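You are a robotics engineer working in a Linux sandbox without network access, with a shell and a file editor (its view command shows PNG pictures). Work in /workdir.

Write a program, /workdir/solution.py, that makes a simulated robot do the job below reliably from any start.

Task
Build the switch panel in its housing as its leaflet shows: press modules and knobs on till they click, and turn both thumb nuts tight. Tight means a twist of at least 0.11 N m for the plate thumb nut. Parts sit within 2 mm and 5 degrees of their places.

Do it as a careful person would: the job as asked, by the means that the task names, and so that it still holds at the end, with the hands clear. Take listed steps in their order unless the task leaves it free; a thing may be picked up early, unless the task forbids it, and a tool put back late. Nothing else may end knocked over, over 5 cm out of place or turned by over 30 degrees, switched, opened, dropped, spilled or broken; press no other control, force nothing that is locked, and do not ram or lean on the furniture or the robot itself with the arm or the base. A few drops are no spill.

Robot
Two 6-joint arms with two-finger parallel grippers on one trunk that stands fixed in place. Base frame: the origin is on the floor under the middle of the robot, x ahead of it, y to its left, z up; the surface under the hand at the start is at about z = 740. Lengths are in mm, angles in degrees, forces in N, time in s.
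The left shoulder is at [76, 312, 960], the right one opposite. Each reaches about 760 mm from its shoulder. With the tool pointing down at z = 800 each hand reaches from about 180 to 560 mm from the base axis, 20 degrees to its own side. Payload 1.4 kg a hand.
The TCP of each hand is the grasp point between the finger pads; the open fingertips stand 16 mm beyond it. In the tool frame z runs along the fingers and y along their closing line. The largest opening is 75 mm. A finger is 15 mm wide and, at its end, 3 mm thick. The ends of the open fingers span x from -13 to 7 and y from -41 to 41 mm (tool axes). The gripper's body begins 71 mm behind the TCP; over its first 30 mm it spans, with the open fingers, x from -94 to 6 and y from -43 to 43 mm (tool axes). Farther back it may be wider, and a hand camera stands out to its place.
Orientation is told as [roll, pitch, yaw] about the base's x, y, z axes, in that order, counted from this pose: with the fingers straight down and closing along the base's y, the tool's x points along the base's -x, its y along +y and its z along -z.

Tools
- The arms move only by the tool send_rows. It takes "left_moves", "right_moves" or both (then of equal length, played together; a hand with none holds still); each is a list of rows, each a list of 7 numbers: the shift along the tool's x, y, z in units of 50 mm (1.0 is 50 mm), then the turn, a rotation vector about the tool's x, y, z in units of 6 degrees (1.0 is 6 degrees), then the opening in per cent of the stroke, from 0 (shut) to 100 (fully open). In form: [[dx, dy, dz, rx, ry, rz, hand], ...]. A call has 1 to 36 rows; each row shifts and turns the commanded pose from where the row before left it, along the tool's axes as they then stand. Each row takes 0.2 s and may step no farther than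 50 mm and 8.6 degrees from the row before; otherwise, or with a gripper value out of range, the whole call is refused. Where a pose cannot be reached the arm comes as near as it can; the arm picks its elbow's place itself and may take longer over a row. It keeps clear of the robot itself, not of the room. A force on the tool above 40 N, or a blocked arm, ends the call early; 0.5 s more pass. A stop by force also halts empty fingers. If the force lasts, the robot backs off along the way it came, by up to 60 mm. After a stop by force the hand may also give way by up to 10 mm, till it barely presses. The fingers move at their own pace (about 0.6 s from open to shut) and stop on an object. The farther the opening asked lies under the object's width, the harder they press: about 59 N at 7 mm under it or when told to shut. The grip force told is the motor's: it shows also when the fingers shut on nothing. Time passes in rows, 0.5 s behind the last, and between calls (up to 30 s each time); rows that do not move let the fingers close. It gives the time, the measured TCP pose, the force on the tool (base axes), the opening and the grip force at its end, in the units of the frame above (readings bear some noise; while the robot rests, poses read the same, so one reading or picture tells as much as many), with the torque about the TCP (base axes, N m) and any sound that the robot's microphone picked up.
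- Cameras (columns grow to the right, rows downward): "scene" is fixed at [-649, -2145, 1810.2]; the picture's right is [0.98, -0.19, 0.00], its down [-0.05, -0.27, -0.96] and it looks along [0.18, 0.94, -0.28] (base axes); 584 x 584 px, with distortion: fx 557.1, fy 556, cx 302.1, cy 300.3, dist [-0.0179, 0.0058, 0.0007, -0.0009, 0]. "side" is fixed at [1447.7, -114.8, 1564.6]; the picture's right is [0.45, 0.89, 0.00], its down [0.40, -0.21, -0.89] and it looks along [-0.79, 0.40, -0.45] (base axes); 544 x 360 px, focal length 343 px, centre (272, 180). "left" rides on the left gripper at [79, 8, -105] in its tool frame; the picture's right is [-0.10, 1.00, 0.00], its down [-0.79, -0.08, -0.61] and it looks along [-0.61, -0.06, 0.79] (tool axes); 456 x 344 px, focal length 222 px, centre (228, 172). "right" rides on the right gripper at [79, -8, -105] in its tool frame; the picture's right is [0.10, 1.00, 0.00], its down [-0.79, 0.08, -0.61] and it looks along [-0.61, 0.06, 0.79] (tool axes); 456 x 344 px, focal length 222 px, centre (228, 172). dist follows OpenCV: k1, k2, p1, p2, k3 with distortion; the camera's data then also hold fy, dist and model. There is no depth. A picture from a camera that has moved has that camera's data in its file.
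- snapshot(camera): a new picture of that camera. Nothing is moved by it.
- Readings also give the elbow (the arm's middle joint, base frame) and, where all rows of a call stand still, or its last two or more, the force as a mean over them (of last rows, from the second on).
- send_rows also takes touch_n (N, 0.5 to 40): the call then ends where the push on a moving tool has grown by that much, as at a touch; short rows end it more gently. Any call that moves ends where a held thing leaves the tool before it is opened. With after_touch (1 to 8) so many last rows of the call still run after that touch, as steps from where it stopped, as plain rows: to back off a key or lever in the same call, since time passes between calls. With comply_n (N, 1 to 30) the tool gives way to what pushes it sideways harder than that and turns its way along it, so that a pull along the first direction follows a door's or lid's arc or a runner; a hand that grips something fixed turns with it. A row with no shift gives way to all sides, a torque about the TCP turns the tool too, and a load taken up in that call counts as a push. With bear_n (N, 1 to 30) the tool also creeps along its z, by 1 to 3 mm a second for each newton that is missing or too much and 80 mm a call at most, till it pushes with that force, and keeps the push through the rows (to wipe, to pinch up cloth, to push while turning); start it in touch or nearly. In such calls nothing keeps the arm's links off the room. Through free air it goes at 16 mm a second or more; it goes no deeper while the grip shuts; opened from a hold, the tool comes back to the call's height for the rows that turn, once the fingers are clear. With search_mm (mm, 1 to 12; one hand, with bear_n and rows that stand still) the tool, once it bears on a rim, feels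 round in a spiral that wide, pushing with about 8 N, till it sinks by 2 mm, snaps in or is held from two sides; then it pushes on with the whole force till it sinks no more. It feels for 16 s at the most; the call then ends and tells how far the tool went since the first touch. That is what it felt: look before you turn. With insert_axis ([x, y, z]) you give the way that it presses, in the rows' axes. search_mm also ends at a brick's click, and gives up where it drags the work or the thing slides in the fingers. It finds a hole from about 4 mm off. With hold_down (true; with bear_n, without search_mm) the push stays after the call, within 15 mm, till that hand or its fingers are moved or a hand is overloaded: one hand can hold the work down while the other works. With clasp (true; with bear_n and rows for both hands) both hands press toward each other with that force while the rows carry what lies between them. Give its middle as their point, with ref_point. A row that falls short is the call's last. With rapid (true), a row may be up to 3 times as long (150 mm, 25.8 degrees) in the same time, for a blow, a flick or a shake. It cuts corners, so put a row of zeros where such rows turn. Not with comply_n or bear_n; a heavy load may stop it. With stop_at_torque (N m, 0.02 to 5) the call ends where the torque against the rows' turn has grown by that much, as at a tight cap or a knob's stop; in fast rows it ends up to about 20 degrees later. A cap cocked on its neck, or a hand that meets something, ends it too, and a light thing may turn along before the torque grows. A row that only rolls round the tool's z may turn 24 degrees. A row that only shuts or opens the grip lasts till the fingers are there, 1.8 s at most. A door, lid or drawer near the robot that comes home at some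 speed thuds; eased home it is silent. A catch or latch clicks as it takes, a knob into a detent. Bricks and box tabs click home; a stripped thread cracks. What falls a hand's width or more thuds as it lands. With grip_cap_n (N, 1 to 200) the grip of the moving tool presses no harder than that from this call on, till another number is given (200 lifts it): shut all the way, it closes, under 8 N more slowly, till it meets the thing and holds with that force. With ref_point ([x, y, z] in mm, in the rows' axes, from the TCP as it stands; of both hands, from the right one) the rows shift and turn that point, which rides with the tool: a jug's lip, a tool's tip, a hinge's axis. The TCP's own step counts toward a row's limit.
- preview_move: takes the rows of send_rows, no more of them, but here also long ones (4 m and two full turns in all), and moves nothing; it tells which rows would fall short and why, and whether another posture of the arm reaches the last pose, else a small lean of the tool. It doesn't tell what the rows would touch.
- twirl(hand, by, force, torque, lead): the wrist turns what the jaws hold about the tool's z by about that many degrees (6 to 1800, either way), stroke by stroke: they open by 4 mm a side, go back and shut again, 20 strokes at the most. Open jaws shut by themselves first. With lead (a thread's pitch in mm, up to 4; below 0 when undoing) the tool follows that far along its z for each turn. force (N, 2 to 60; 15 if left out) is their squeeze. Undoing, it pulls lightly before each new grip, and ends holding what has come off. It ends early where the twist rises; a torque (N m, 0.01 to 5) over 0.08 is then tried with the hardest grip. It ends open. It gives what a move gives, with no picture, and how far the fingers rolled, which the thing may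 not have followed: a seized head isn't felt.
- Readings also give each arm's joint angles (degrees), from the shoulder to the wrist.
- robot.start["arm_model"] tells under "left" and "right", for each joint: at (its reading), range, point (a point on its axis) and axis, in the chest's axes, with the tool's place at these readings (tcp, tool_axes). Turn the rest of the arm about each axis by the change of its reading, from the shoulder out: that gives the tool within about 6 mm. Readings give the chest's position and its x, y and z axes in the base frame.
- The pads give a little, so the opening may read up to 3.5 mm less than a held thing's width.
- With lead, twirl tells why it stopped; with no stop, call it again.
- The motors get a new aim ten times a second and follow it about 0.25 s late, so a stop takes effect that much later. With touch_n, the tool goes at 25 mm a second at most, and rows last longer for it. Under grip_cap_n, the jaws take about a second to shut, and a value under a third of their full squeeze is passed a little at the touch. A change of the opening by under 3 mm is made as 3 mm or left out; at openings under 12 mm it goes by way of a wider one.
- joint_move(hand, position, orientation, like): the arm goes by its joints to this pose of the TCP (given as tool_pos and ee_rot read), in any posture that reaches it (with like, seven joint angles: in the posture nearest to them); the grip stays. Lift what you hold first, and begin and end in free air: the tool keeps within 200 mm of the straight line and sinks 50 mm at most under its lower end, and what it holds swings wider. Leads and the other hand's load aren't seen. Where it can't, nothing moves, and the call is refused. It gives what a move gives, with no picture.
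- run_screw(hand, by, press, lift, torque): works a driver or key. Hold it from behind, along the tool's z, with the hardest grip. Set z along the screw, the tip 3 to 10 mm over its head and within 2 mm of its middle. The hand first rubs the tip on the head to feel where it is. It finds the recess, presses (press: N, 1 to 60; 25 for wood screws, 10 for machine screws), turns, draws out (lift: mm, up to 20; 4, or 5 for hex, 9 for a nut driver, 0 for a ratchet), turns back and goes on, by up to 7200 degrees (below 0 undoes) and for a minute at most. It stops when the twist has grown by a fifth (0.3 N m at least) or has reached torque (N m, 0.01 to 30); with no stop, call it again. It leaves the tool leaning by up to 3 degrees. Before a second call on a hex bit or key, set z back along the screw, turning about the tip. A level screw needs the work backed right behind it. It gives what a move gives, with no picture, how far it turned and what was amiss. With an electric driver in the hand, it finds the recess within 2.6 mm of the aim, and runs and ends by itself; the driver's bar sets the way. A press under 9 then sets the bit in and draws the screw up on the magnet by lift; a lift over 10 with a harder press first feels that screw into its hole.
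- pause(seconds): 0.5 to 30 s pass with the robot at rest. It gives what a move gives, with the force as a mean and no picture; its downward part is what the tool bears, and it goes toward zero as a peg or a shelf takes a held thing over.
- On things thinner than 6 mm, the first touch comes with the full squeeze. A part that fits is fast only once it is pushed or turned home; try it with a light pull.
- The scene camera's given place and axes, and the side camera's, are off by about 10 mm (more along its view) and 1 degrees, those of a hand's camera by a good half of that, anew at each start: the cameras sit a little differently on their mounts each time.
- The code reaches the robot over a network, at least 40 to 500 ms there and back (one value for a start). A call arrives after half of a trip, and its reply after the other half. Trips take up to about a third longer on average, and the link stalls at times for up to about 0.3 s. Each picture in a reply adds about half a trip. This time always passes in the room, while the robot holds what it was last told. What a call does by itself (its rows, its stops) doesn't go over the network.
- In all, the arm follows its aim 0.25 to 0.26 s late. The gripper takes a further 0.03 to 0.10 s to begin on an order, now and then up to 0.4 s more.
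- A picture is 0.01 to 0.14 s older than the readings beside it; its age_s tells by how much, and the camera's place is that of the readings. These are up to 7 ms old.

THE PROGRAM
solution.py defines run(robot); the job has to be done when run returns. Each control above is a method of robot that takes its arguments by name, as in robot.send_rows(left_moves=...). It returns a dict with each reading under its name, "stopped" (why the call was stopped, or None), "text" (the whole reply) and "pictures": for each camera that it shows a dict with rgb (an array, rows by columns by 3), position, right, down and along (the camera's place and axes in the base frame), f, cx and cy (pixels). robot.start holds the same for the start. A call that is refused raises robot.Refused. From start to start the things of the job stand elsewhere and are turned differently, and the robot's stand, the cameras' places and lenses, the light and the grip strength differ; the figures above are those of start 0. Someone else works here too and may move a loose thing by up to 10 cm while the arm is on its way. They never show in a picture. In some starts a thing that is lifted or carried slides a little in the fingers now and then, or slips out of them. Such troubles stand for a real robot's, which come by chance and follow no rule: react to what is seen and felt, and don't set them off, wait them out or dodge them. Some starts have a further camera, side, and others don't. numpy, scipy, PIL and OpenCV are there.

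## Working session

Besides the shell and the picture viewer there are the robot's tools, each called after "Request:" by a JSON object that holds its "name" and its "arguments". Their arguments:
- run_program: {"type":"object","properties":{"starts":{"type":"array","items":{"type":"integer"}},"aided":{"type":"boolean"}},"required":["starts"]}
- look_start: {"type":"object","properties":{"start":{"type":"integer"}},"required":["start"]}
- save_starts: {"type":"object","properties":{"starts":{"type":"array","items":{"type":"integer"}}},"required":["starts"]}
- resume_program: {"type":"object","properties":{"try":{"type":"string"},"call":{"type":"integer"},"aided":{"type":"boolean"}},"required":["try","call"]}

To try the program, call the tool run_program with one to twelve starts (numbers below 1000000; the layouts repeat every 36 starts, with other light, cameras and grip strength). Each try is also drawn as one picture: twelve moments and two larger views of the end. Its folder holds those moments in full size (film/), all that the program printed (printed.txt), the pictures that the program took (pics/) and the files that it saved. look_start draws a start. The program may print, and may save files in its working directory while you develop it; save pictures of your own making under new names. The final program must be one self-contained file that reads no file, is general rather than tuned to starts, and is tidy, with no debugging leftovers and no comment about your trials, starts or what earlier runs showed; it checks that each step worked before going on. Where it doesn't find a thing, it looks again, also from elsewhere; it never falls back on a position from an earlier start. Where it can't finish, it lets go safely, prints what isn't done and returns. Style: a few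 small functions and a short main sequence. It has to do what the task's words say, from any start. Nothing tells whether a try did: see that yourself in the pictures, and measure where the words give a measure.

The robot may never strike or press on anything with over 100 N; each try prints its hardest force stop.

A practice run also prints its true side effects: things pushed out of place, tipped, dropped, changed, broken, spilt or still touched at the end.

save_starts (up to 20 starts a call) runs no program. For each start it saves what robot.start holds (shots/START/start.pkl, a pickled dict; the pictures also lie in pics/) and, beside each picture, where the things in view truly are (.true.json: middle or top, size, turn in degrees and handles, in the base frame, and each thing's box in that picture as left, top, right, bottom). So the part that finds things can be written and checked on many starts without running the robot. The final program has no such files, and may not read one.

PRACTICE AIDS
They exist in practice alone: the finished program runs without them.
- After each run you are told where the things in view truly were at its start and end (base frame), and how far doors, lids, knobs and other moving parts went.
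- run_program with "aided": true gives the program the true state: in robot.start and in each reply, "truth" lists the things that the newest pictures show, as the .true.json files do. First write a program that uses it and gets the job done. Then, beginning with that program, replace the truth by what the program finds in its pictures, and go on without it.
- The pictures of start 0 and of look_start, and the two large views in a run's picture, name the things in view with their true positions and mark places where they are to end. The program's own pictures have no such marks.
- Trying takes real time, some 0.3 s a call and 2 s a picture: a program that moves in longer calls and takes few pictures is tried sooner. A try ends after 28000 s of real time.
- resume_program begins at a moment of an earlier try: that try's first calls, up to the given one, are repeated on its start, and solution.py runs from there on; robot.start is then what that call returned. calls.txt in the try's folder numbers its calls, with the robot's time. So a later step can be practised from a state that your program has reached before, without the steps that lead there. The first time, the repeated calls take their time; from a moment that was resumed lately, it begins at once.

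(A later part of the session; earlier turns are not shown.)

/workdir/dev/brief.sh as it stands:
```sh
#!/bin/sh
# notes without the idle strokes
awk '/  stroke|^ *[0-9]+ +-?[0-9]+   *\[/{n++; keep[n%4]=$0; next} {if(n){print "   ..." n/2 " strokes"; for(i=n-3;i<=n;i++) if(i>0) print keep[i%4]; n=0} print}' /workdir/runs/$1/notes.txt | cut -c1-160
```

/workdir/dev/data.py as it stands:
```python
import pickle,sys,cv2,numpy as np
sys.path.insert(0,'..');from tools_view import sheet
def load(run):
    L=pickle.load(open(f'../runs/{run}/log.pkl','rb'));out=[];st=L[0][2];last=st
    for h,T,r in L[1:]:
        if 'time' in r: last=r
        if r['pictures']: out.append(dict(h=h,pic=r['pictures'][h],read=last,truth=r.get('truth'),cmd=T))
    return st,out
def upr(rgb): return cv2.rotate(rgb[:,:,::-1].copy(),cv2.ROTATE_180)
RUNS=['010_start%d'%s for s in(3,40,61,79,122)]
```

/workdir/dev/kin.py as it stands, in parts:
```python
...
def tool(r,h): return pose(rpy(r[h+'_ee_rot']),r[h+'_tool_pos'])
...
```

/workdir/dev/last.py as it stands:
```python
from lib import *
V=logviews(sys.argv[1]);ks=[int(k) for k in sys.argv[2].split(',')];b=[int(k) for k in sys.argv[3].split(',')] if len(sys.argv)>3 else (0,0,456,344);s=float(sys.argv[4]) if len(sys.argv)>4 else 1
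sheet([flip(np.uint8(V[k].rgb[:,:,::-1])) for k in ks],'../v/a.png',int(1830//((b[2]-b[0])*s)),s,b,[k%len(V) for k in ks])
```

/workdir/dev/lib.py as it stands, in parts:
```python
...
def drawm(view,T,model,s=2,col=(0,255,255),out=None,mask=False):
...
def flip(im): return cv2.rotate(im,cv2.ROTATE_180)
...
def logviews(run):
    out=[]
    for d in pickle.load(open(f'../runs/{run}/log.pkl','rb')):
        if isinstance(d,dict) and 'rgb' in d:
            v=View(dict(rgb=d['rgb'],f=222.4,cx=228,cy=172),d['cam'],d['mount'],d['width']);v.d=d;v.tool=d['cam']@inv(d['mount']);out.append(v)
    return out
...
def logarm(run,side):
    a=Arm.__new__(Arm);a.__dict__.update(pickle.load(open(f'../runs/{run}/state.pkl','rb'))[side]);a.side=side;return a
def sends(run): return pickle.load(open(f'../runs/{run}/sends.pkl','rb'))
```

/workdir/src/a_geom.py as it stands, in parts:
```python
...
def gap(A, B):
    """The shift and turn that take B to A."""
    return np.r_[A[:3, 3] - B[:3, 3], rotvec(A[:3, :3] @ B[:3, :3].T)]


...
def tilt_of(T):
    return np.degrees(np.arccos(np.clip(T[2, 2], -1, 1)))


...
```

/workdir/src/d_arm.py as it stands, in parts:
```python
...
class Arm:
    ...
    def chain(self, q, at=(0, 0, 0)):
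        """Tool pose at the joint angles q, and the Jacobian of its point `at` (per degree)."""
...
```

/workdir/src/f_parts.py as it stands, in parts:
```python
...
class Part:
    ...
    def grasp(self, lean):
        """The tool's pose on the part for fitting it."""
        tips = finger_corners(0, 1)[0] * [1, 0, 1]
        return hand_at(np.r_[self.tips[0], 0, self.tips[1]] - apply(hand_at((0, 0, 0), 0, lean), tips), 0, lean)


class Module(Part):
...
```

View /workdir/runs/039_start2022/film.png

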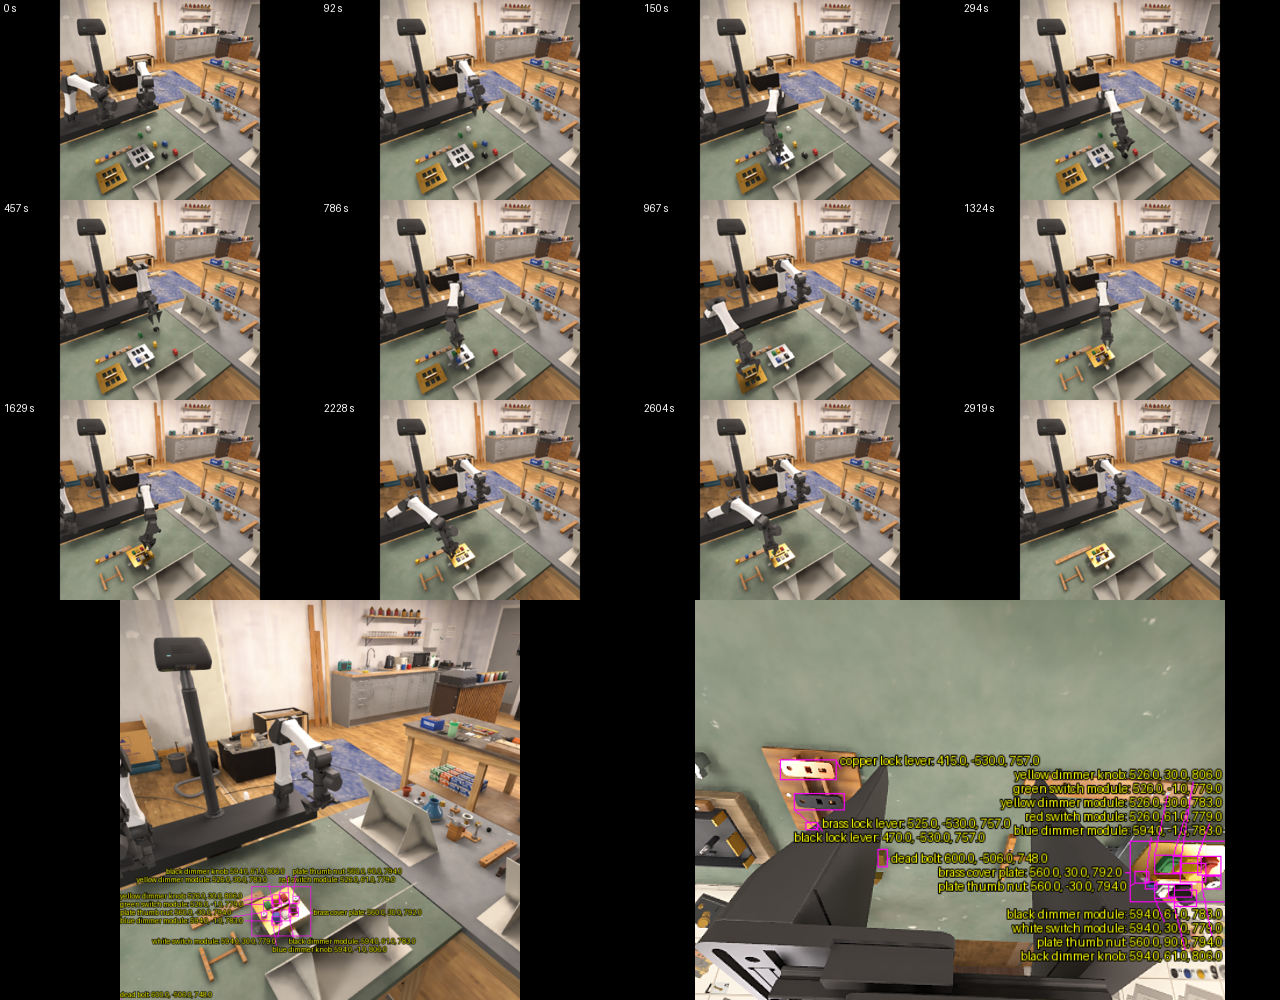

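```bash
cd /workdir/dev; sh brief.sh 039_start2019 | awk '($1>=71 && $1<=215) || ($1>=1315 && $1<=1520) || $1>=2130' | cut -c1-150
```

```text
  71  15 survey black module 0.17 [95.1 117.2 -44.2] -9.66 0.00
  71  15 ===== blue module
  79  16 spot 65 0.34 [2.6 2.9 1.4 -0. -0. -0.9] 0.00
  81  17 spot 30 0.30 [-0.1 0.2 -0.2 -0. -0. -0.2] 0.00
  87  17 down 1 [-0.1 0.7 0.9 -0. 0.1 0.1] tilt 47.00
  87  18 spot 0 0.34 [-0.7 -0.7 0.3 -0. -0. 0.2] 0.00
  93  18 settle 3
  95  18 shut right 20.50
 100  19 SLID 0.37 0.70 [6.5 -1.1 6.8 -1.4 -3.2 0.1]
 100  19 SLID 0.70 0.87 [5.6 -1.3 5.8 -1.7 0.8 -0.2]
 100  19 measure 0.87 [5.6 -1.3 5.8 -1.7 0.8 -0.2] 0.99 [-2.9 -0.3 1. 0. -0.1 0.2] off [-0.6 -3.9 23.9 -3.2 3.1 0.2]
 104  20 measure 0.57 [0.5 0.1 0.2 -0. -0.1 -0.1] 0.99 [3.7 0.7 0.7 0.2 -0.2 -0.2] off [-1.1 0.2 29.1 0.4 0.2 0.2]
 111  20 settled 0.50 0.00 1 4 [1.6 0.6 30.2 0.5 -0.4 0.2]
 112  20  landed [1. 0.2 -1.3 0.3 -0.1 0.2]
 114  20  stir 0 [-0.6 -1.2 -7.9 -0. 0.3 0.2]
 116  20  press 8 [0.8 -2. 6.7 -0.2 -0.1 -0.1] [0.1 0.3 7.4] set()
 118  20  press 13 [-0.2 -3.1 3.3 -0.4 -0.1 -0.3] [-3. -0.5 11.8] set()
 120  20  press 18 [-1.7 -4.3 0.7 -0.7 0.2 -0.2] [-3.1 -1.6 17.9] set()
 122  20   ['heard: snap']
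 122  20  press 23 [-3.8 -6.2 -8.5 -1.4 0.8 -0. ] [-2.6 -1.2 20. ] {'snap'}
 129  20 pressed -8.48 [3.2 -3.5 0.8 -0.9 -0.5 -0.3] {'snap'}
 134  20 ===== white module
 144  21 spot 65 0.30 [-2.6 -4.7 0.4 0. -0. -0.3] 0.00
 147  22 spot 30 0.25 [-0.7 -0.6 0.5 -0. 0. 0.2] 0.00
 153  22 down 1 [-0.8 0.1 -0.4 -0.3 0.3 0.2] tilt 47.00
 153  23 spot 0 -0.20 [0.6 0.3 -0. 0. 0. -0.4] 0.00
 161  25 survey white module 0.39 [-87.7 287.6 -46.3] 31.49 0.00
 166  26 spot 65 0.28 [-2.2 -0.6 2.1 -0. 0. 0.2] 0.00
 168  27 spot 30 0.16 [1.2 1. -0.1 -0. 0. 0.3] 0.00
 174  27 down 1 [-1.6 0.8 -0.9 -0. 0.8 0.1] tilt 47.00
 176  28 spot 0 -0.12 [1. -0.4 0.2 0. 0. -0.1] 0.00
 185  30 survey white module 0.40 [-87.6 287.6 -46.6] 31.24 0.00
 189  31 spot 65 0.33 [0.2 0.8 1.3 -0. 0. 0.6] 0.00
 191  32 spot 30 0.13 [-1.7 -1.7 1.3 -0. 0. 0.1] 0.00
 197  32 down 1 [-1.1 -0.5 -0.2 -0. 0.5 0.2] tilt 47.00
 197  33 spot 0 -0.13 [1. 1.4 -0.2 0. 0. 0.3] 0.00
 203  34 survey white module 0.11 [18.4 23.8 -33. ] -32.83 85.00
 207  35 survey white module 0.35 [-88.3 288.2 -45.5] 31.08 0.00
 207  35 righting left 23 0.00 31.08 lean 10.00 -> [436.1 366.4 740. ] 0.00 10.00
 214  36 spot 65 0.32 [-1.6 -1. -0.6 -0. 0. 0.4] 0.00
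1315  81 ===== thumb nut
1324  82 spot 65 0.06 [-1. -34.8 -1.9 -0.1 -0. -3.2] 0.13
1326  83 spot 30 0.15 [-1.7 -1.1 -0. -0. 0. -0. ] 0.13
1331  83 down 1 [0.9 -0.9 0.3 -0.8 0.1 -0.4] tilt 44.00
1331  84 spot 0 -0.53 [-1.6 -0.6 -6.1 -0. -0. 0. ] 0.13
1337  85 survey thumb nut 0.23 [-139.3 -74.9 -35.5] -0.01 0.13
1342  86 spot 65 0.18 [-0.1 1.5 1.6 0. 0. 0.2] 0.13
1344  87 spot 30 0.17 [1.4 0.4 -0.6 0. 0. -0. ] 0.13
1350  87 down 1 [0.7 0.5 1.6 -0.2 0.2 -0.1] tilt 44.00
1350  88 spot 0 -0.68 [-0. 0. 0. -0. -0. -0.] 0.13
1359  90 survey thumb nut 0.23 [-137.8 -72.1 -35.6] -0.01 0.13
1363  91 spot 65 0.12 [0.2 -0.1 0.8 -0. 0. -0. ] 0.13
1365  92 spot 30 0.18 [-1.1 -0.6 0.4 0. -0. 0. ] 0.13
1371  92 down 1 [-0. 0.2 0.8 -0.2 0.2 0.1] tilt 44.00
1371  93 spot 0 -0.68 [0. 0. 0. 0. 0. 0.] 0.13
1381  95 survey thumb nut 0.23 [-138.6 -72.6 -34.4] -72.02 0.13
1416 100 survey thumb nut 0.27 [-142. -72.4 -40.3] 48.40 0.48
1450 106 righting right 17 0.48 48.40 lean 10.00 -> [438.7 -333. 740.6] 5.13 -5.04
1461 107 spot 65 0.28 [2.4 -3. 7.2 -0.4 -0.3 -0.4] 0.13
1468 108 spot 30 0.15 [-1.3 0.6 1.3 0. 0. 0.1] 0.13
1481 108 down 1 [1.2 1. 2.1 -0.2 0.4 -0.1] tilt 10.12
1482 109 spot 0 0.16 [2.7 2.1 -4.1 0. -0. 0. ] 0.13
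1498 109 settle 2
1500 109 shut right 16.60
2130 116 ===== yellow knob
2134 117 spot 65 0.13 [-0.3 0.3 0.5 -0.2 0. 0.1] 0.21
2136 118 spot 30 0.16 [-0.4 0.1 -0.2 -0. -0. 0. ] 0.21
2142 118 down 1 [0.1 0.1 1.3 0.2 0.3 0.2] tilt 38.00
2142 119 spot 0 0.22 [-2.2 -0.8 1. 0. -0. -0. ] 0.21
2144 119 settle 1
2145 119 shut right 22.40
2152 120 measure 0.94 [0.5 0.7 -0.5 -0. 0.1 0. ] 0.73 [-0.3 -0.5 -1. -0.2 0.1 -0. ] off [-0.1 1.3 23.6 0.4 0.3 0.2]
2157 121 measure 0.94 [0.3 0.3 -0.1 -0. 0. -0. ] 0.72 [-0.8 0.2 -0.5 -0. 0.2 -0. ] off [1.7 -1. 15.9 -0.2 0. -0.2]
2163 121 settled -0.00 -0.00 2 4 [1.4 -0.1 15.6 -0. 0.2 -0.1]
2165 121  landed [0. -0.1 -2.6 -0. 0.8 -0.1]
2166 121  peck [-0.2 -0. -9.8 -0. 1.2 -0.1]
2166 122 measure 0.57 [-2. -1.7 -5.8 0. -0. -0. ] 0.71 [0.3 -0.8 -0.8 -0. 0.1 -0.1] off [-2.6 0.4 -4.2 -0. 1.3 -0. ]
2166 122  axis 0.52 -5.56
2169 122  press 8 [-2.2 -0.1 -3.6 0. 0.3 -0. ] [13.5 8.5 0.9] set()
2171 122  press 13 [-3.2 -0.1 -5. 0. 0.2 -0. ] [9.5 6.3 5.8] set()
2173 122  press 18 [-5.6 -0.2 -7.3 -0. 0.7 0.1] [7.4 5.7 9.4] set()
2175 122  press 23 [-7. -0.2 -9.1 -0. 1. 0.1] [1.1 1.6 12.3] set()
2177 122   ['heard: snap']
2177 122  press 28 [-8.8 -0.3 -12.5 -0.1 1.3 0.2] [0. 0.5 17.2] {'snap'}
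2184 122 pressed -12.52 [-1.3 -0.2 -4.7 -0. -0.2 0.1] {'snap'}
2189 122 ===== blue knob
2193 123 spot 65 0.28 [1.2 3.4 1.9 0.1 -0.2 0.4] 0.24
2195 124 spot 30 0.28 [0.4 -0.7 -0.7 0. -0. -0.1] 0.24
2201 124 down 1 [-1. -0.3 1. -0.3 0.3 0.1] tilt 47.00
2201 125 spot 0 0.22 [-0.6 -0.8 -0.1 0. -0. -0.1] 0.24
2201 125 settle 0
2203 125 shut right 22.40
2209 126 measure 0.95 [0.3 1. -0.1 -0.1 0.1 -0. ] 0.79 [-0.1 0.4 0.3 0.1 -0.1 0.1] off [1.6 -0.7 27.2 -0.2 0.2 -0.2]
2213 127 measure 1.00 [0.3 0.1 -0. -0. 0. 0. ] 0.75 [0.1 -0.7 0.1 0. -0.1 -0.1] off [3.1 1. 17.8 0.2 -0.2 0. ]
2218 127 settled -0.00 -0.00 1 3 [1.2 0.2 15.4 -0.3 0.3 0.3]
2219 127  landed [0.5 0.2 0.4 -0.3 0.7 0.3]
2221 127  peck [1.1 0.2 -9.9 -0.3 0.9 0.3]
2221 128 measure 0.89 [0.1 0.1 -0.1 -0. 0.1 -0. ] 0.66 [-0.9 -0.4 -0.6 0.2 -0. 0.1] off [2.3 0.2 1.5 -0.5 0.9 0.3]
2221 128  axis 0.04 2.15
2223 128  press 8 [2.5 0.5 2.3 -0.1 -0.1 0.1] [11.8 6.5 1.8] set()
2225 128  press 13 [1.1 0.7 0.3 0. 0.1 -0. ] [10.4 5.5 5.6] set()
2227 128  press 18 [-1.7 0.8 -3.1 0.1 0.6 -0.1] [3.2 1.5 10. ] set()
2229 128   ['heard: snap']
2229 128  press 23 [-3.1 0.8 -5.7 0.1 0.7 -0.1] [4.7 2.7 14.3] {'snap'}
2236 128 pressed -5.72 [2.8 0.9 1. 0.2 -0.5 -0.1] {'snap'}
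2241 128 ===== black knob
2251 129 spot 65 0.24 [-4.1 -2.9 7.3 0.4 0.3 -0.5] 0.48
2253 130 spot 30 0.26 [-0.3 -0.2 0.6 0. 0. -0. ] 0.48
2258 130 down 1 [1. -1.1 4.6 -0.1 -0.2 -0.1] tilt 44.00
2261 131 spot 0 0.28 [-0.4 0.4 -0.3 0. 0. 0. ] 0.48
2264 131 settle 1
2265 131 shut left 22.70
2272 132 measure 1.00 [-0.1 -0.3 0.7 -0. -0. -0. ] 0.69 [-1.6 -1.4 0.2 -0.3 -0.5 0.2] off [0.6 2.3 23.7 0. 0.2 0.5]
2282 133 measure 1.00 [-0.3 0.1 0.2 -0.1 -0. 0. ] 0.75 [1.7 -0.1 -0.2 -0.4 -0.2 -0.1] off [0.4 -0.6 18.1 -0.3 -0.5 -0.2]
2289 133 settled -0.00 -0.00 5 4 [1.8 0. 17. -0.2 -1. 0.1]
2291 133  landed [-0.2 0.1 -1.3 -0.2 -0.2 0.1]
2292 133  peck [-3. 0.4 -9.9 -0.2 0.8 0.1]
2292 134 SLID 0 0.81 [-3.4 1.9 4.2 -3.8 -14.2 -0.1]
2292 134 measure 0.81 [-3.4 1.9 4.2 -3.8 -14.2 -0.1] 0.73 [-1.9 0.6 -1.4 -0.1 -0.2 -0.1] off [-4.2 1.2 6.5 1.3 -13.9 0. ]
2292 134  axis 0.75 5.10
2297 134 STOP stopped in row 20 (left hand): the arm was blocked; the commanded pose is now the measured one [-0.3 0.6 0.7]
2297 134   ['heard: snap']
2297 134  press 8 [-20.5 4.1 7.7 0.7 -5.6 0.7] [-0.3 0.6 0.7] {'snap'}
2301 134 pressed 7.70 [-17.5 3.6 8.5 0.5 -6.2 0.6] {'snap'}
```

```bash
cd /workdir/dev; python last.py 039_start2019 18,19,23,28,83,84,88,93,122,132,133,134
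```

```text
(no output)
```

View /workdir/v/a.png

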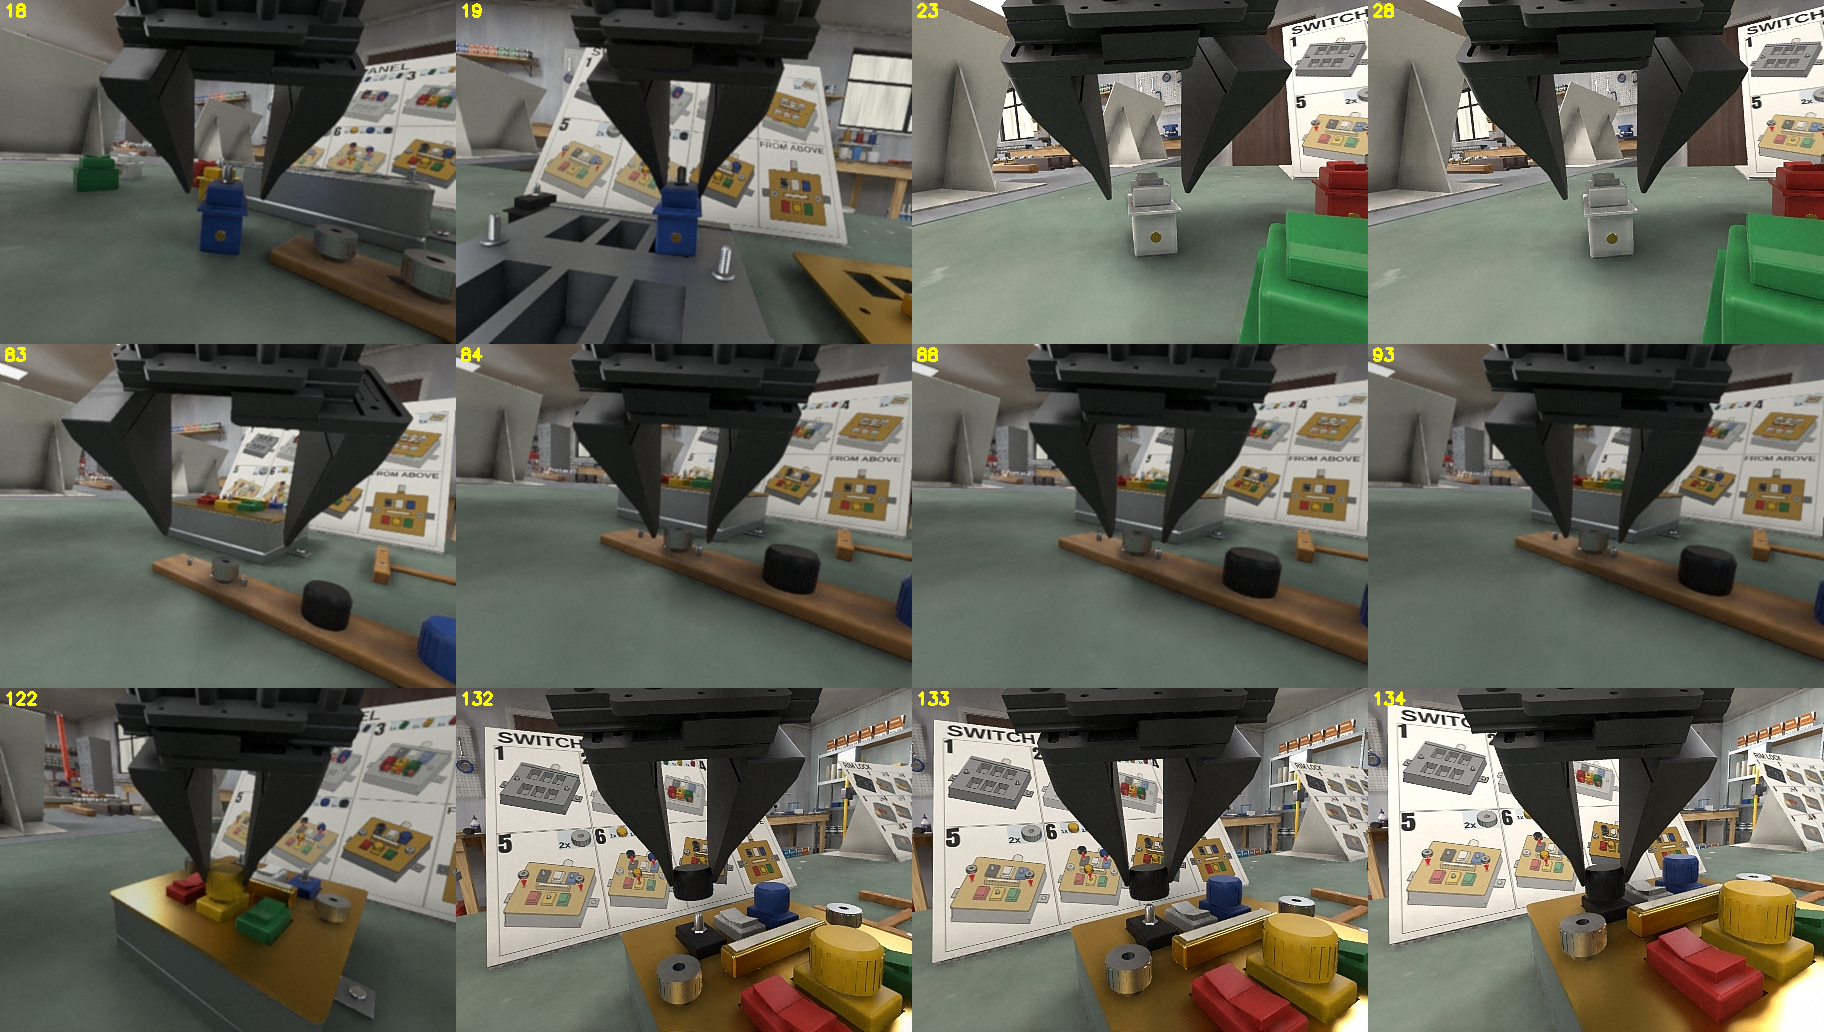

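```bash
cd /workdir/dev; sh brief.sh 039_start2022 | awk '($1>=99 && $1<=140) || ($1>=278 && $1<=570) || ($1>=819 && $1<=1268)' | cut -c1-140; sh brief.sh 039_start2041 | awk '($1>=202 && $1<=240)' | cut -c1-140
```

```text
  99  18 survey white module 0.34 [-232.9 193.7 -45.6] -0.67 0.00
  99  18 ===== blue module
 104  19 spot 65 0.33 [3. 2.7 0.7 0. 0. 1.5] 0.00
 108  20 spot 30 0.34 [-0.9 -0. 0.5 0. -0. -0.1] 0.00
 115  20 down 1 [-1.2 0.3 -1.3 0.1 0.7 0.4] tilt 41.00
 115  21 spot 0 0.40 [-0.7 -1. 0.5 -0. 0. -0. ] 0.00
 120  21 settle 2
 122  21 shut left 20.00
 129  22 measure 0.86 [2.7 -2.8 4.9 -0.2 0.1 -0. ] 0.99 [0.6 2.4 1.7 0. -0.1 0.5] off [3.3 -2.3 42.6 -0.2 0.6 -0.2]
 137  23 measure 0.76 [0.5 0.1 -0.1 -0. -0.1 0. ] 0.99 [-0.4 -1.4 1.5 -0. -0.2 -0.1] off [4.1 0.1 28.3 0.1 -0.3 -0.3]
 278  31 ===== black module
 282  32 spot 65 0.37 [-1.3 -6.7 -1.3 -0.1 0.1 -0.6] 0.11
 286  33 spot 30 0.42 [0.8 2.3 0.9 -0. 0. 0.5] 0.11
 295  33 down 2 [-4.2 0.4 0.5 0.6 1.1 0.2] tilt 32.00
 306  34 spot 0 0.37 [-0.7 -0.3 -0.2 -0. 0. -0.5] 0.11
 311  34 settle 2
 314  34 shut left 20.00
 314  34 SLIPPED
 314  34 ===== black module
 320  35 survey black module 0.26 [105.7 110.2 -37.1] 31.80 84.95
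 399  47 righting left 44 84.95 31.80 lean 50.00 -> [354.4 274.3 751.3] 85.00 85.00
 410  48 spot 65 0.16 [4.3 -0.3 2.2 0. 0. 0.4] 84.95
 416  49 spot 30 0.34 [-0.8 0.2 1.3 0. -0. 0.7] 84.95
 425  49 down 1 [0.6 0.2 4.5 -0. -0.1 -0.1] tilt 50.00
 427  50 spot 0 0.36 [-0.5 0.2 0.4 -0. 0. -0.4] 84.95
 435  50 settle 4
 437  50 shut left 47.20
 457  50 righting left 44 85.05 84.84 lean 30.00 -> [372.1 272.8 740. ] 0.00 85.00
 464  51 spot 65 0.34 [-6.5 -0.1 1.2 -0. -0. -0.6] 85.05
 468  52 spot 30 0.28 [0.7 0.9 0.6 0. 0. 0.4] 85.05
 478  52 down 2 [0.3 -0.4 2.7 0.1 0.8 -0.1] tilt 30.00
 484  53 spot 0 0.31 [-0.2 0.2 0.1 0. 0. 0.2] 85.05
 497  53 settle 6
 500  53 shut left 47.20
 524  54 spot 65 0.41 [-1.3 1.7 0.7 -0. -0. -3.7] 0.11
 528  55 spot 30 0.32 [1.6 -2.8 -0.2 0. 0. -0.3] 0.11
 540  55 down 2 [2.2 -0.6 2.6 0.1 0.3 0.7] tilt 32.00
 542  56 spot 0 0.33 [-0.3 0.2 -0.1 -0. -0. -0.2] 0.11
 549  56 settle 2
 551  56 shut left 20.40
 559  57 measure 0.85 [0.7 -4. 1. 0.4 -0.1 -0. ] 0.83 [0. 1. -0.2 0.1 -0.1 0. ] off [3. -0.8 40.7 0.3 0.2 0.1]
 564  58 measure 0.82 [-0.1 0.2 0.1 0.3 -0. 0. ] 0.85 [-1.4 -2.6 -0.3 0.1 -0. -0.3] off [3.7 1.7 31.9 0. -0.6 0.6]
 819  74 ===== red module
 823  75 spot 65 0.30 [3.5 -2.3 -2.9 0.2 -0. 1.5] 0.17
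 826  76 spot 30 0.39 [0.8 3.1 1. 0. 0. 0.8] 0.17
 837  76 down 2 [3. 1.3 4.9 -0. -0.2 0.1] tilt 32.00
 841  77 spot 0 0.36 [-0.4 -0.9 -0.2 0. 0. -0.3] 0.17
 851  77 settle 4
 853  77 shut left 25.60
 861  78 spot 65 0.41 [1.8 1.2 0.4 -0. -0. -0.2] 0.17
 864  79 spot 30 0.38 [-0.5 -0.3 -0.1 0. 0. 0.1] 0.17
 872  79 down 1 [0. 0.1 -0.6 0.1 0.6 -0.1] tilt 32.00
 872  80 spot 0 0.39 [-0.6 -1. -0.5 0. 0. -0.4] 0.17
 875  80 settle 1
 877  80 shut left 20.00
 884  81 measure 0.67 [0.3 -0.7 3.9 -0.1 0.2 0. ] 0.85 [1.5 1.9 -1. -0.1 -0.1 0.2] off [-0.6 -0.9 41.6 -0.6 1.1 -0.5]
 891  82 measure 0.84 [-0. -0.2 -0. -0.4 0.1 -0.1] 0.81 [-1.7 -2.6 0.3 0. -0.1 -0.1] off [3.6 1.2 30.2 -0.6 0.2 0.2]
 893  82 settled 0.50 0.00 2 1 [1.7 -1. 30.1 -1.1 0.6 -0.4]
 895  82  landed [-0.3 0.1 -1.4 -0.7 1.2 -0.4]
 897  82  stir 0 [-0.1 0.3 -4.3 -0.6 1.3 -0.4]
 899  82  stir 1 [0.4 0.4 -6.8 -0.6 1.2 -0.3]
 902  82  press 8 [0.7 0.6 7.6 -0. 0.1 0.1] [0. 0.1 10.5] set()
 905  82  press 13 [-0.4 0.3 5.9 0.1 0.1 0. ] [-2.5 1.9 12.8] set()
 907  82   ['heard: snap']
 907  82  press 18 [-1.1 0.5 -2.8 0.1 0.2 0.1] [0.7 -1.8 16.6] {'snap'}
 913  82 pressed -2.82 [1.8 0.1 1.4 0.1 -0.4 0.3] {'snap'}
 918  82 ===== cover plate
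 931  83 rehearse 0.81 [1.2 -0.3 1.7 0.1 -0. -0.2] [1.6 -0.1 -1.6 -0.2 -0.2 -0.3]
 931  84 rehearse 0.82 [0.1 0. -0. 0.1 -0.1 0. ] [1.7 0. -1.4 -0.2 -0.2 -0.3]
 939  85 spot 65 0.29 [2.9 1.4 -1.4 -0.1 0.1 0. ] 0.18
 946  86 spot 30 0.27 [-0.5 -0.5 -1.2 -0. -0. -0.1] 0.18
 960  86 down 2 [4.3 1.4 9.9 -0.1 -1.1 -0.7] tilt 38.00
 982  87 spot 0 0.22 [4.2 -2. -2.5 0. 0. 1.1] 0.18
1009  87 settle 99
1011  87 shut right 0.00
1039  88 rehearse 0.79 [0.4 -0.2 0. 0. -0.1 -0.1] [-0.8 0. -2.5 0.5 0.2 -0.3]
1039  89 rehearse 0.83 [-0.1 -0.1 -0. 0.1 -0.1 -0. ] [-0.7 0. -2.3 0.5 0.2 -0.3]
1047  90 spot 65 0.26 [8.9 13.9 3.2 0.1 -0. 3. ] 0.11
1055  91 spot 30 0.19 [0. -2.1 -1.4 0. 0. -0.3] 0.11
1079  91 down 6 [-0.2 -0. -2.2 0.4 0.5 0.5] tilt 38.00
1081  92 spot 0 0.24 [1.4 1.2 0.9 0. -0. -0.7] 0.11
1099  92 settle 6
1101  92 shut right 69.60
1107  93 measure 0.88 [-0.4 0.3 0.3 -0.2 -0.4 0. ] off [-6.4 -6.4 15.7 -1. 2.1 0.4]
1116  94 measure 0.87 [0. 0. 0. -0. -0. -0.] off [1.6 1. 17.8 0.2 0.3 -0.1]
1116  94 settled 0.50 0.00 3 0 [1.6 1. 17.8 0.2 0.3 -0.1]
1118  94  landed [0.1 -0.2 -1.5 -0.2 0.8 -0.1]
1120  94  stir 0 [-0.3 -0.4 -2.8 -0.3 1. -0.1]
1123  94  stir 1 [-0.2 -0.3 -2.6 -0.2 0.9 -0.2]
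1125  94  stir 2 [-0.3 -0.2 -2.5 -0.2 0.9 -0.3]
1128  94  stir 3 [-0.2 -0.1 -2.5 -0.1 0.9 -0.3]
1131  94  stir 4 [-0.1 0. -2.5 -0.1 0.9 -0.4]
1135  94  stir 5 [-0.1 0.1 -2.5 -0.1 1. -0.4]
1140  94  stir 6 [0. 0.1 -2.4 -0. 0.9 -0.4]
1158  95 measure 0.89 [-0.1 0.1 0.1 0.2 0. 0. ] off [0.9 1.2 20.1 0.9 -1.2 0.2]
1158  95 settled -0.50 0.00 9 0 [0.9 1.2 20.1 0.9 -1.2 0.2]
1161  95  landed [-1.6 -0.8 -3.2 0.2 -0.3 0.2]
1163  95  stir 0 [-2.1 -1.2 -4.4 0.1 -0.2 0.2]
1166  95  stir 1 [-1.9 -1. -4.5 0.2 -0.3 0.2]
1168  95  stir 2 [-1.9 -1. -4.5 0.1 -0.3 0.2]
1171  95  stir 3 [-1.7 -0.9 -4.3 0.2 -0.3 0.2]
1174  95  stir 4 [-1.4 -1. -4.3 0.1 -0.3 0.2]
1178  95  stir 5 [-1.3 -1.1 -4.2 0. -0.4 0.3]
1183  95  stir 6 [-1.1 -1.2 -4. 0. -0.4 0.2]
1187  96 measure 0.90 [0. -0. 0. 0. 0.4 0. ] off [3.7 2. 21.4 0.1 0.3 -0.2]
1193  96 settled 1.50 0.00 1 2 [3.3 1.4 20.3 -0.4 0.6 0.1]
1195  96  landed [1.2 -0.3 -0.3 -0.9 1.3 0.1]
1197  96  stir 0 [0.7 -0.6 -1.5 -1. 1.4 0.1]
1199  96  stir 1 [1.1 -0.3 -1.5 -0.9 1.4 0. ]
1202  96  stir 2 [1.4 0.8 -1.7 -0.6 1.4 -0. ]
1204  96  stir 3 [3. 1.5 -1.8 -0.3 1.1 -0. ]
1208  96  stir 4 [3.2 1.7 -1.7 -0.3 1. -0.1]
1212  96  stir 5 [3.2 1.5 -1.7 -0.3 1. -0.1]
1216  96  stir 6 [3.5 1.7 -1.7 -0.3 1.1 -0.1]
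1235  97 measure 0.87 [-0.1 0. 0.1 0.1 0.1 0.1] off [1.9 2. 18.8 0.6 -0.3 0.1]
1239  97 settled 0.50 0.70 9 2 [1.6 1.3 19.1 0.3 -0.2 0.5]
1241  97  landed [-0.1 -0. -1.3 -0.1 0.3 0.3]
1243  97  stir 0 [-0.3 -0.2 -2.4 -0.2 0.5 0.3]
1246  97  stir 1 [-0.4 -0.7 -2.4 -0.4 0.4 0.4]
1248  97  stir 2 [-1.3 -1.9 -3.9 -0.8 0.6 0.5]
1251  97  stir 3 [-1.7 -1.6 -12.2 -0.6 0.9 0.1]
1253  97  press 5 [-1.2 -1.6 0. 0.1 -0.2 0. ] [10.9 8.9 1.6] set()
1255  97  press 9 [-1.5 -2. -0.6 0.3 -0.4 0. ] [10.5 9.1 2.1] set()
1263  97 pressed -1.96 [-1.3 -2.3 0.4 0.3 -0.7 -0.1] set()
1268  97 ===== thumb nut
 202  25 ===== black module
 206  26 spot 65 0.28 [7.2 0.1 -3.2 0. 0.3 -1.8] 0.29
 208  27 spot 30 0.35 [1.1 2.9 0.1 0. 0. 0.4] 0.29
 216  27 down 2 [-0.7 -1.5 -1.4 0. 0.6 -0.3] tilt 38.00
 218  28 spot 0 0.38 [0.2 0.4 0.6 0. 0. -0.1] 0.29
 224  28 settle 3
 226  28 shut left 20.10
 232  29 measure 0.78 [1.4 0.1 4.2 -0. 0. 0. ] 0.80 [0.4 4. -2.1 0. -0. 0.2] off [-1.1 -5.2 40.6 -0.1 0.8 -1. ]
 239  30 measure 0.83 [0.1 0.1 0.2 0. -0.1 0. ] 0.75 [-0.5 -3. 1.2 0.1 -0.3 -0.1] off [2.1 2.5 27.5 0.6 -0.2 0.3]
```

```bash
cd /workdir/dev; cat > k25.py <<'E'
from lib import *
ims=[];row=[]
for run,k,c in (('039_start2022',22,'blue'),('039_start2022',57,'black'),('039_start2022',81,'red'),('039_start2041',29,'black'),('039_start2019',19,'blue')):
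    V=logviews(run);part=Module(c);v=V[k];guess=v.tool@v.d['held'];T=v.tool@V[k+1].d['held']
    print(run,k,v.d['held'][:3,3],V[k+1].d['held'][:3,3],inv(part.grasp(180-tilt_of(v.tool)))[:3,3],v.d['width'])
    box=lambda im:flip(im)[150*3:280*3,165*3:285*3]
    ims.append(np.vstack([box(drawm(V[k-1],None,part,3)),box(drawm(v,guess,part,3)),box(drawm(v,T,part,3))]))
cv2.imwrite('../v/a.png',np.hstack(ims))
E
python k25.py
```

```text
039_start2022 22 [29.01  2.87 36.92] [23.76  0.11 35.04] [22.6   0.   36.76] 20.0
039_start2022 57 [19.94  4.26 39.9 ] [18.79  0.3  39.42] [19.16  0.   39.12] 20.4
039_start2022 81 [22.06  0.92 42.62] [19.75  0.16 39.44] [18.59  0.   39.44] 20.0
039_start2041 29 [26.18 -0.47 40.68] [22.58 -0.37 38.17] [21.2   0.   37.81] 20.1
039_start2019 19 [34.65  0.83 36.59] [26.67 -0.75 36.53] [24.29  0.   35.28] 20.2
```

View /workdir/v/a.png

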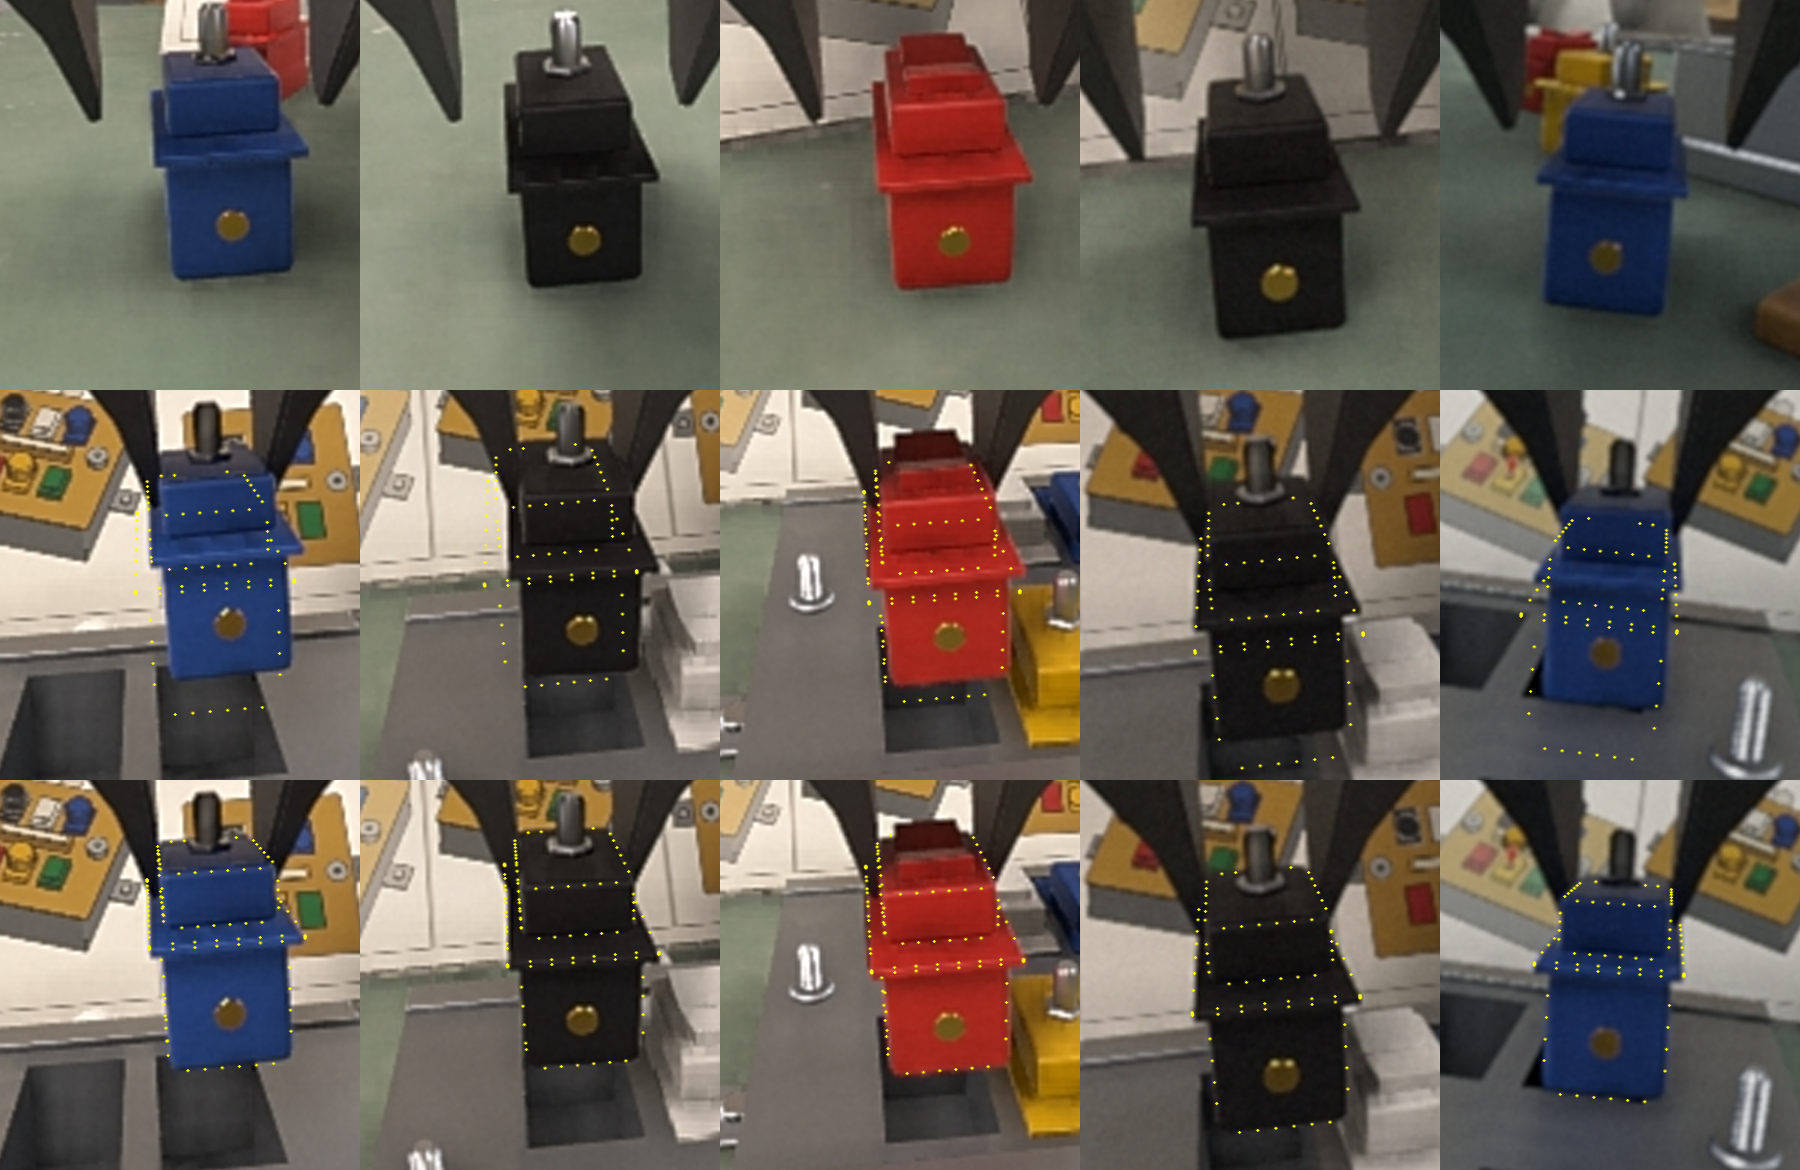

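```bash
cd /workdir/dev; cat > k26.py <<'E'
from lib import *
for run,t0,t1 in (('039_start2022',113,123),('039_start2019',85,96),('039_start2041',217,227)):
    S=[s for s in sends(run) if t0<=s['time']<=t1];arm=logarm(run,S[0]['side'])
    for s in S:
        P=lambda q:arm.chain(q+arm.offset)[0]
        print(round(s['time'],1),len(s['aims']),s['rest'],'dq',s['q']-s['q0'],'lag',(s['aims'][-1] if len(s['aims']) else s['a0'])-s['q'],'move',gap(P(s['q']),P(s['q0']))[:3],s['width'])
    print()
E
python k26.py; diff src_v4/d_arm.py ../src/d_arm.py; grep -n "held" src_v4/h_*.py | head
```

```text
113.8 1 3 dq [ 0.08  0.99 -0.05 -2.3   0.42  0.62] lag [-0.14  0.94  0.27 -1.26  0.77  0.35] move [ 6.12 -1.31 -3.24] 44.8
115.5 1 2 dq [ 0.12  1.96 -0.01 -0.17  0.06 -0.  ] lag [-0.11  0.68 -0.15 -0.08 -0.08 -0.13] move [ -5.19   0.32 -15.65] 44.8
118.8 1 3 dq [ 0.03 -0.3   0.18  0.6  -0.6  -0.22] lag [-0.07 -1.47 -0.34  0.4  -0.67 -0.57] move [-2.68 -1.29  0.1 ] 44.8
120.6 1 3 dq [-0.03 -0.03  0.03 -0.63 -0.01 -0.12] lag [-0.04 -0.77 -0.19 -0.99 -0.23 -0.54] move [ 2.22 -0.2   1.21] 44.8
122.9 0 5 dq [ 0.04 -0.35 -0.18 -0.66  0.29  0.01] lag [-0.08 -0.43 -0.01 -0.33 -0.52 -0.55] move [ 4.65 -0.6   5.19] 20.0

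86.4 1 3 dq [-0.07  1.03 -0.08 -3.07 -0.03 -0.05] lag [ 0.18  1.36  0.19 -0.91  0.74  0.36] move [ 6.31  5.01 -0.94] 45.1
87.9 1 2 dq [-0.11  1.98  0.02 -0.08 -0.01 -0.02] lag [ 0.06  1.17 -0.18 -0.1   0.1   0.09] move [ -3.48  -4.61 -17.93] 45.1
90.3 1 3 dq [ 0.01 -0.03 -0.05  0.07  0.18 -0.29] lag [ 0.09  0.41 -0.1   0.72  0.75 -0.43] move [ 0.55 -0.4   0.4 ] 45.1
91.8 1 3 dq [ 0.06 -0.02  0.04 -0.02 -0.03 -0.03] lag [ 0.03  0.4  -0.19  0.97  0.43 -0.1 ] move [-0.51  0.41  0.  ] 45.1
93.3 1 3 dq [-0.04  0.03  0.    0.48 -0.    0.09] lag [ 0.07  0.36 -0.15  0.69  0.43 -0.22] move [-1.07 -1.38 -1.45] 45.1
95.2 0 5 dq [ 0.05 -0.65 -0.56  0.03  0.3  -0.21] lag [ 0.02  1.01  0.41  0.66  0.13 -0.01] move [4.33 3.24 9.14] 20.5

218.0 1 3 dq [ 0.01 -0.06 -0.01 -0.24  0.73  0.17] lag [ 0.06  0.88 -0.43 -0.91  0.61  0.51] move [1.2 1.8 1.2] 45.6
220.6 1 3 dq [-0.02 -0.35  0.08  0.09 -0.14 -0.43] lag [ 0.08 -1.65 -0.52  1.16  0.44 -0.34] move [0.41 0.18 3.12] 45.6
222.8 1 3 dq [-0.    0.18  0.25 -0.03 -0.01  0.22] lag [ 0.09  1.71 -0.7   0.58  0.45  0.6 ] move [-1.6  -0.1  -3.48] 45.6
224.9 1 3 dq [-0.02 -0.11 -0.38  0.39  0.05  0.06] lag [ 0.11 -1.8  -0.07  0.16  0.4   0.57] move [0.6 0.3 2.8] 45.6
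226.8 0 5 dq [ 0.03 -0.12 -0.55  0.27  0.01  0.03] lag [ 0.07 -1.69  0.48 -0.11  0.39  0.54] move [ 1.81 -0.4   4.19] 20.1

23c23
<         self.housing, self.held, self.weight = None, None, 0
---
>         self.housing, self.held, self.weight, self.bumps = None, None, 0, 0
86,87c86,87
<     def send(self, aims, rest=2, **options):
<         """Plays a list of joint aims as rows."""
---
>     def send(self, aims, rest=2, step=16, **options):
>         """Plays a list of joint aims as rows no longer than step."""
93c93
<             if norm(row[:3]) > 0.95 or norm(row[3:]) > 1.38:
---
>             if norm(row[:3]) > step / 50 or norm(row[3:]) > 1.38:
102a103,108
>                 if self.held is not None and "left the tool" in self.reply["stopped"]:
>                     raise Slipped
>                 self.bumps += "force" in self.reply["stopped"]
>                 if self.bumps > 4:
>                     self.bumps = 0
>                     raise Failed(f"the {self.side} hand keeps meeting something")
133,134c139,140
<         self.centre += 0.22 * miss
<         self.band = np.clip(self.band + 0.18 * miss * self.heading, 0.1, 2.5)
---
>         self.centre = np.clip(self.centre + 0.22 * miss, -2, 2)
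>         self.band = np.clip(self.band + 0.18 * miss * self.heading, 0.1, 2)
138a145,146
>         if norm(gap(goals[0], A)[3:]) > 100:
>             goals = (hand_at((A[:3, 3] + goals[0][:3, 3]) / 2, 0, 10), *goals)
148c156
<         done = self.send(aims, rest)
---
>         done = self.send(aims, rest, min(step + 20, 47))
193c201
<         for n in range(tries + 1):
---
>         for _ in range(tries):
196,200c204,205
<             if (np.abs(e) < tolerance).all():
<                 return n
<             if n == tries or not self.nudge(e / tolerance, J / np.c_[list(tolerance)]):
<                 break
<         return 99
---
>             if (np.abs(e) < tolerance).all() or not self.nudge(e / tolerance, J / np.c_[list(tolerance)]):
>                 return
135:            arm.held = inv(arm.pose) @ facing(arm, part, part.place)
143:            arm.held = None
149:    arm.held, arm.weight = None, 0
156:    """Sets the held part down where it was taken from."""
157:    goal = facing(arm, part, part.place) @ inv(arm.held)
```

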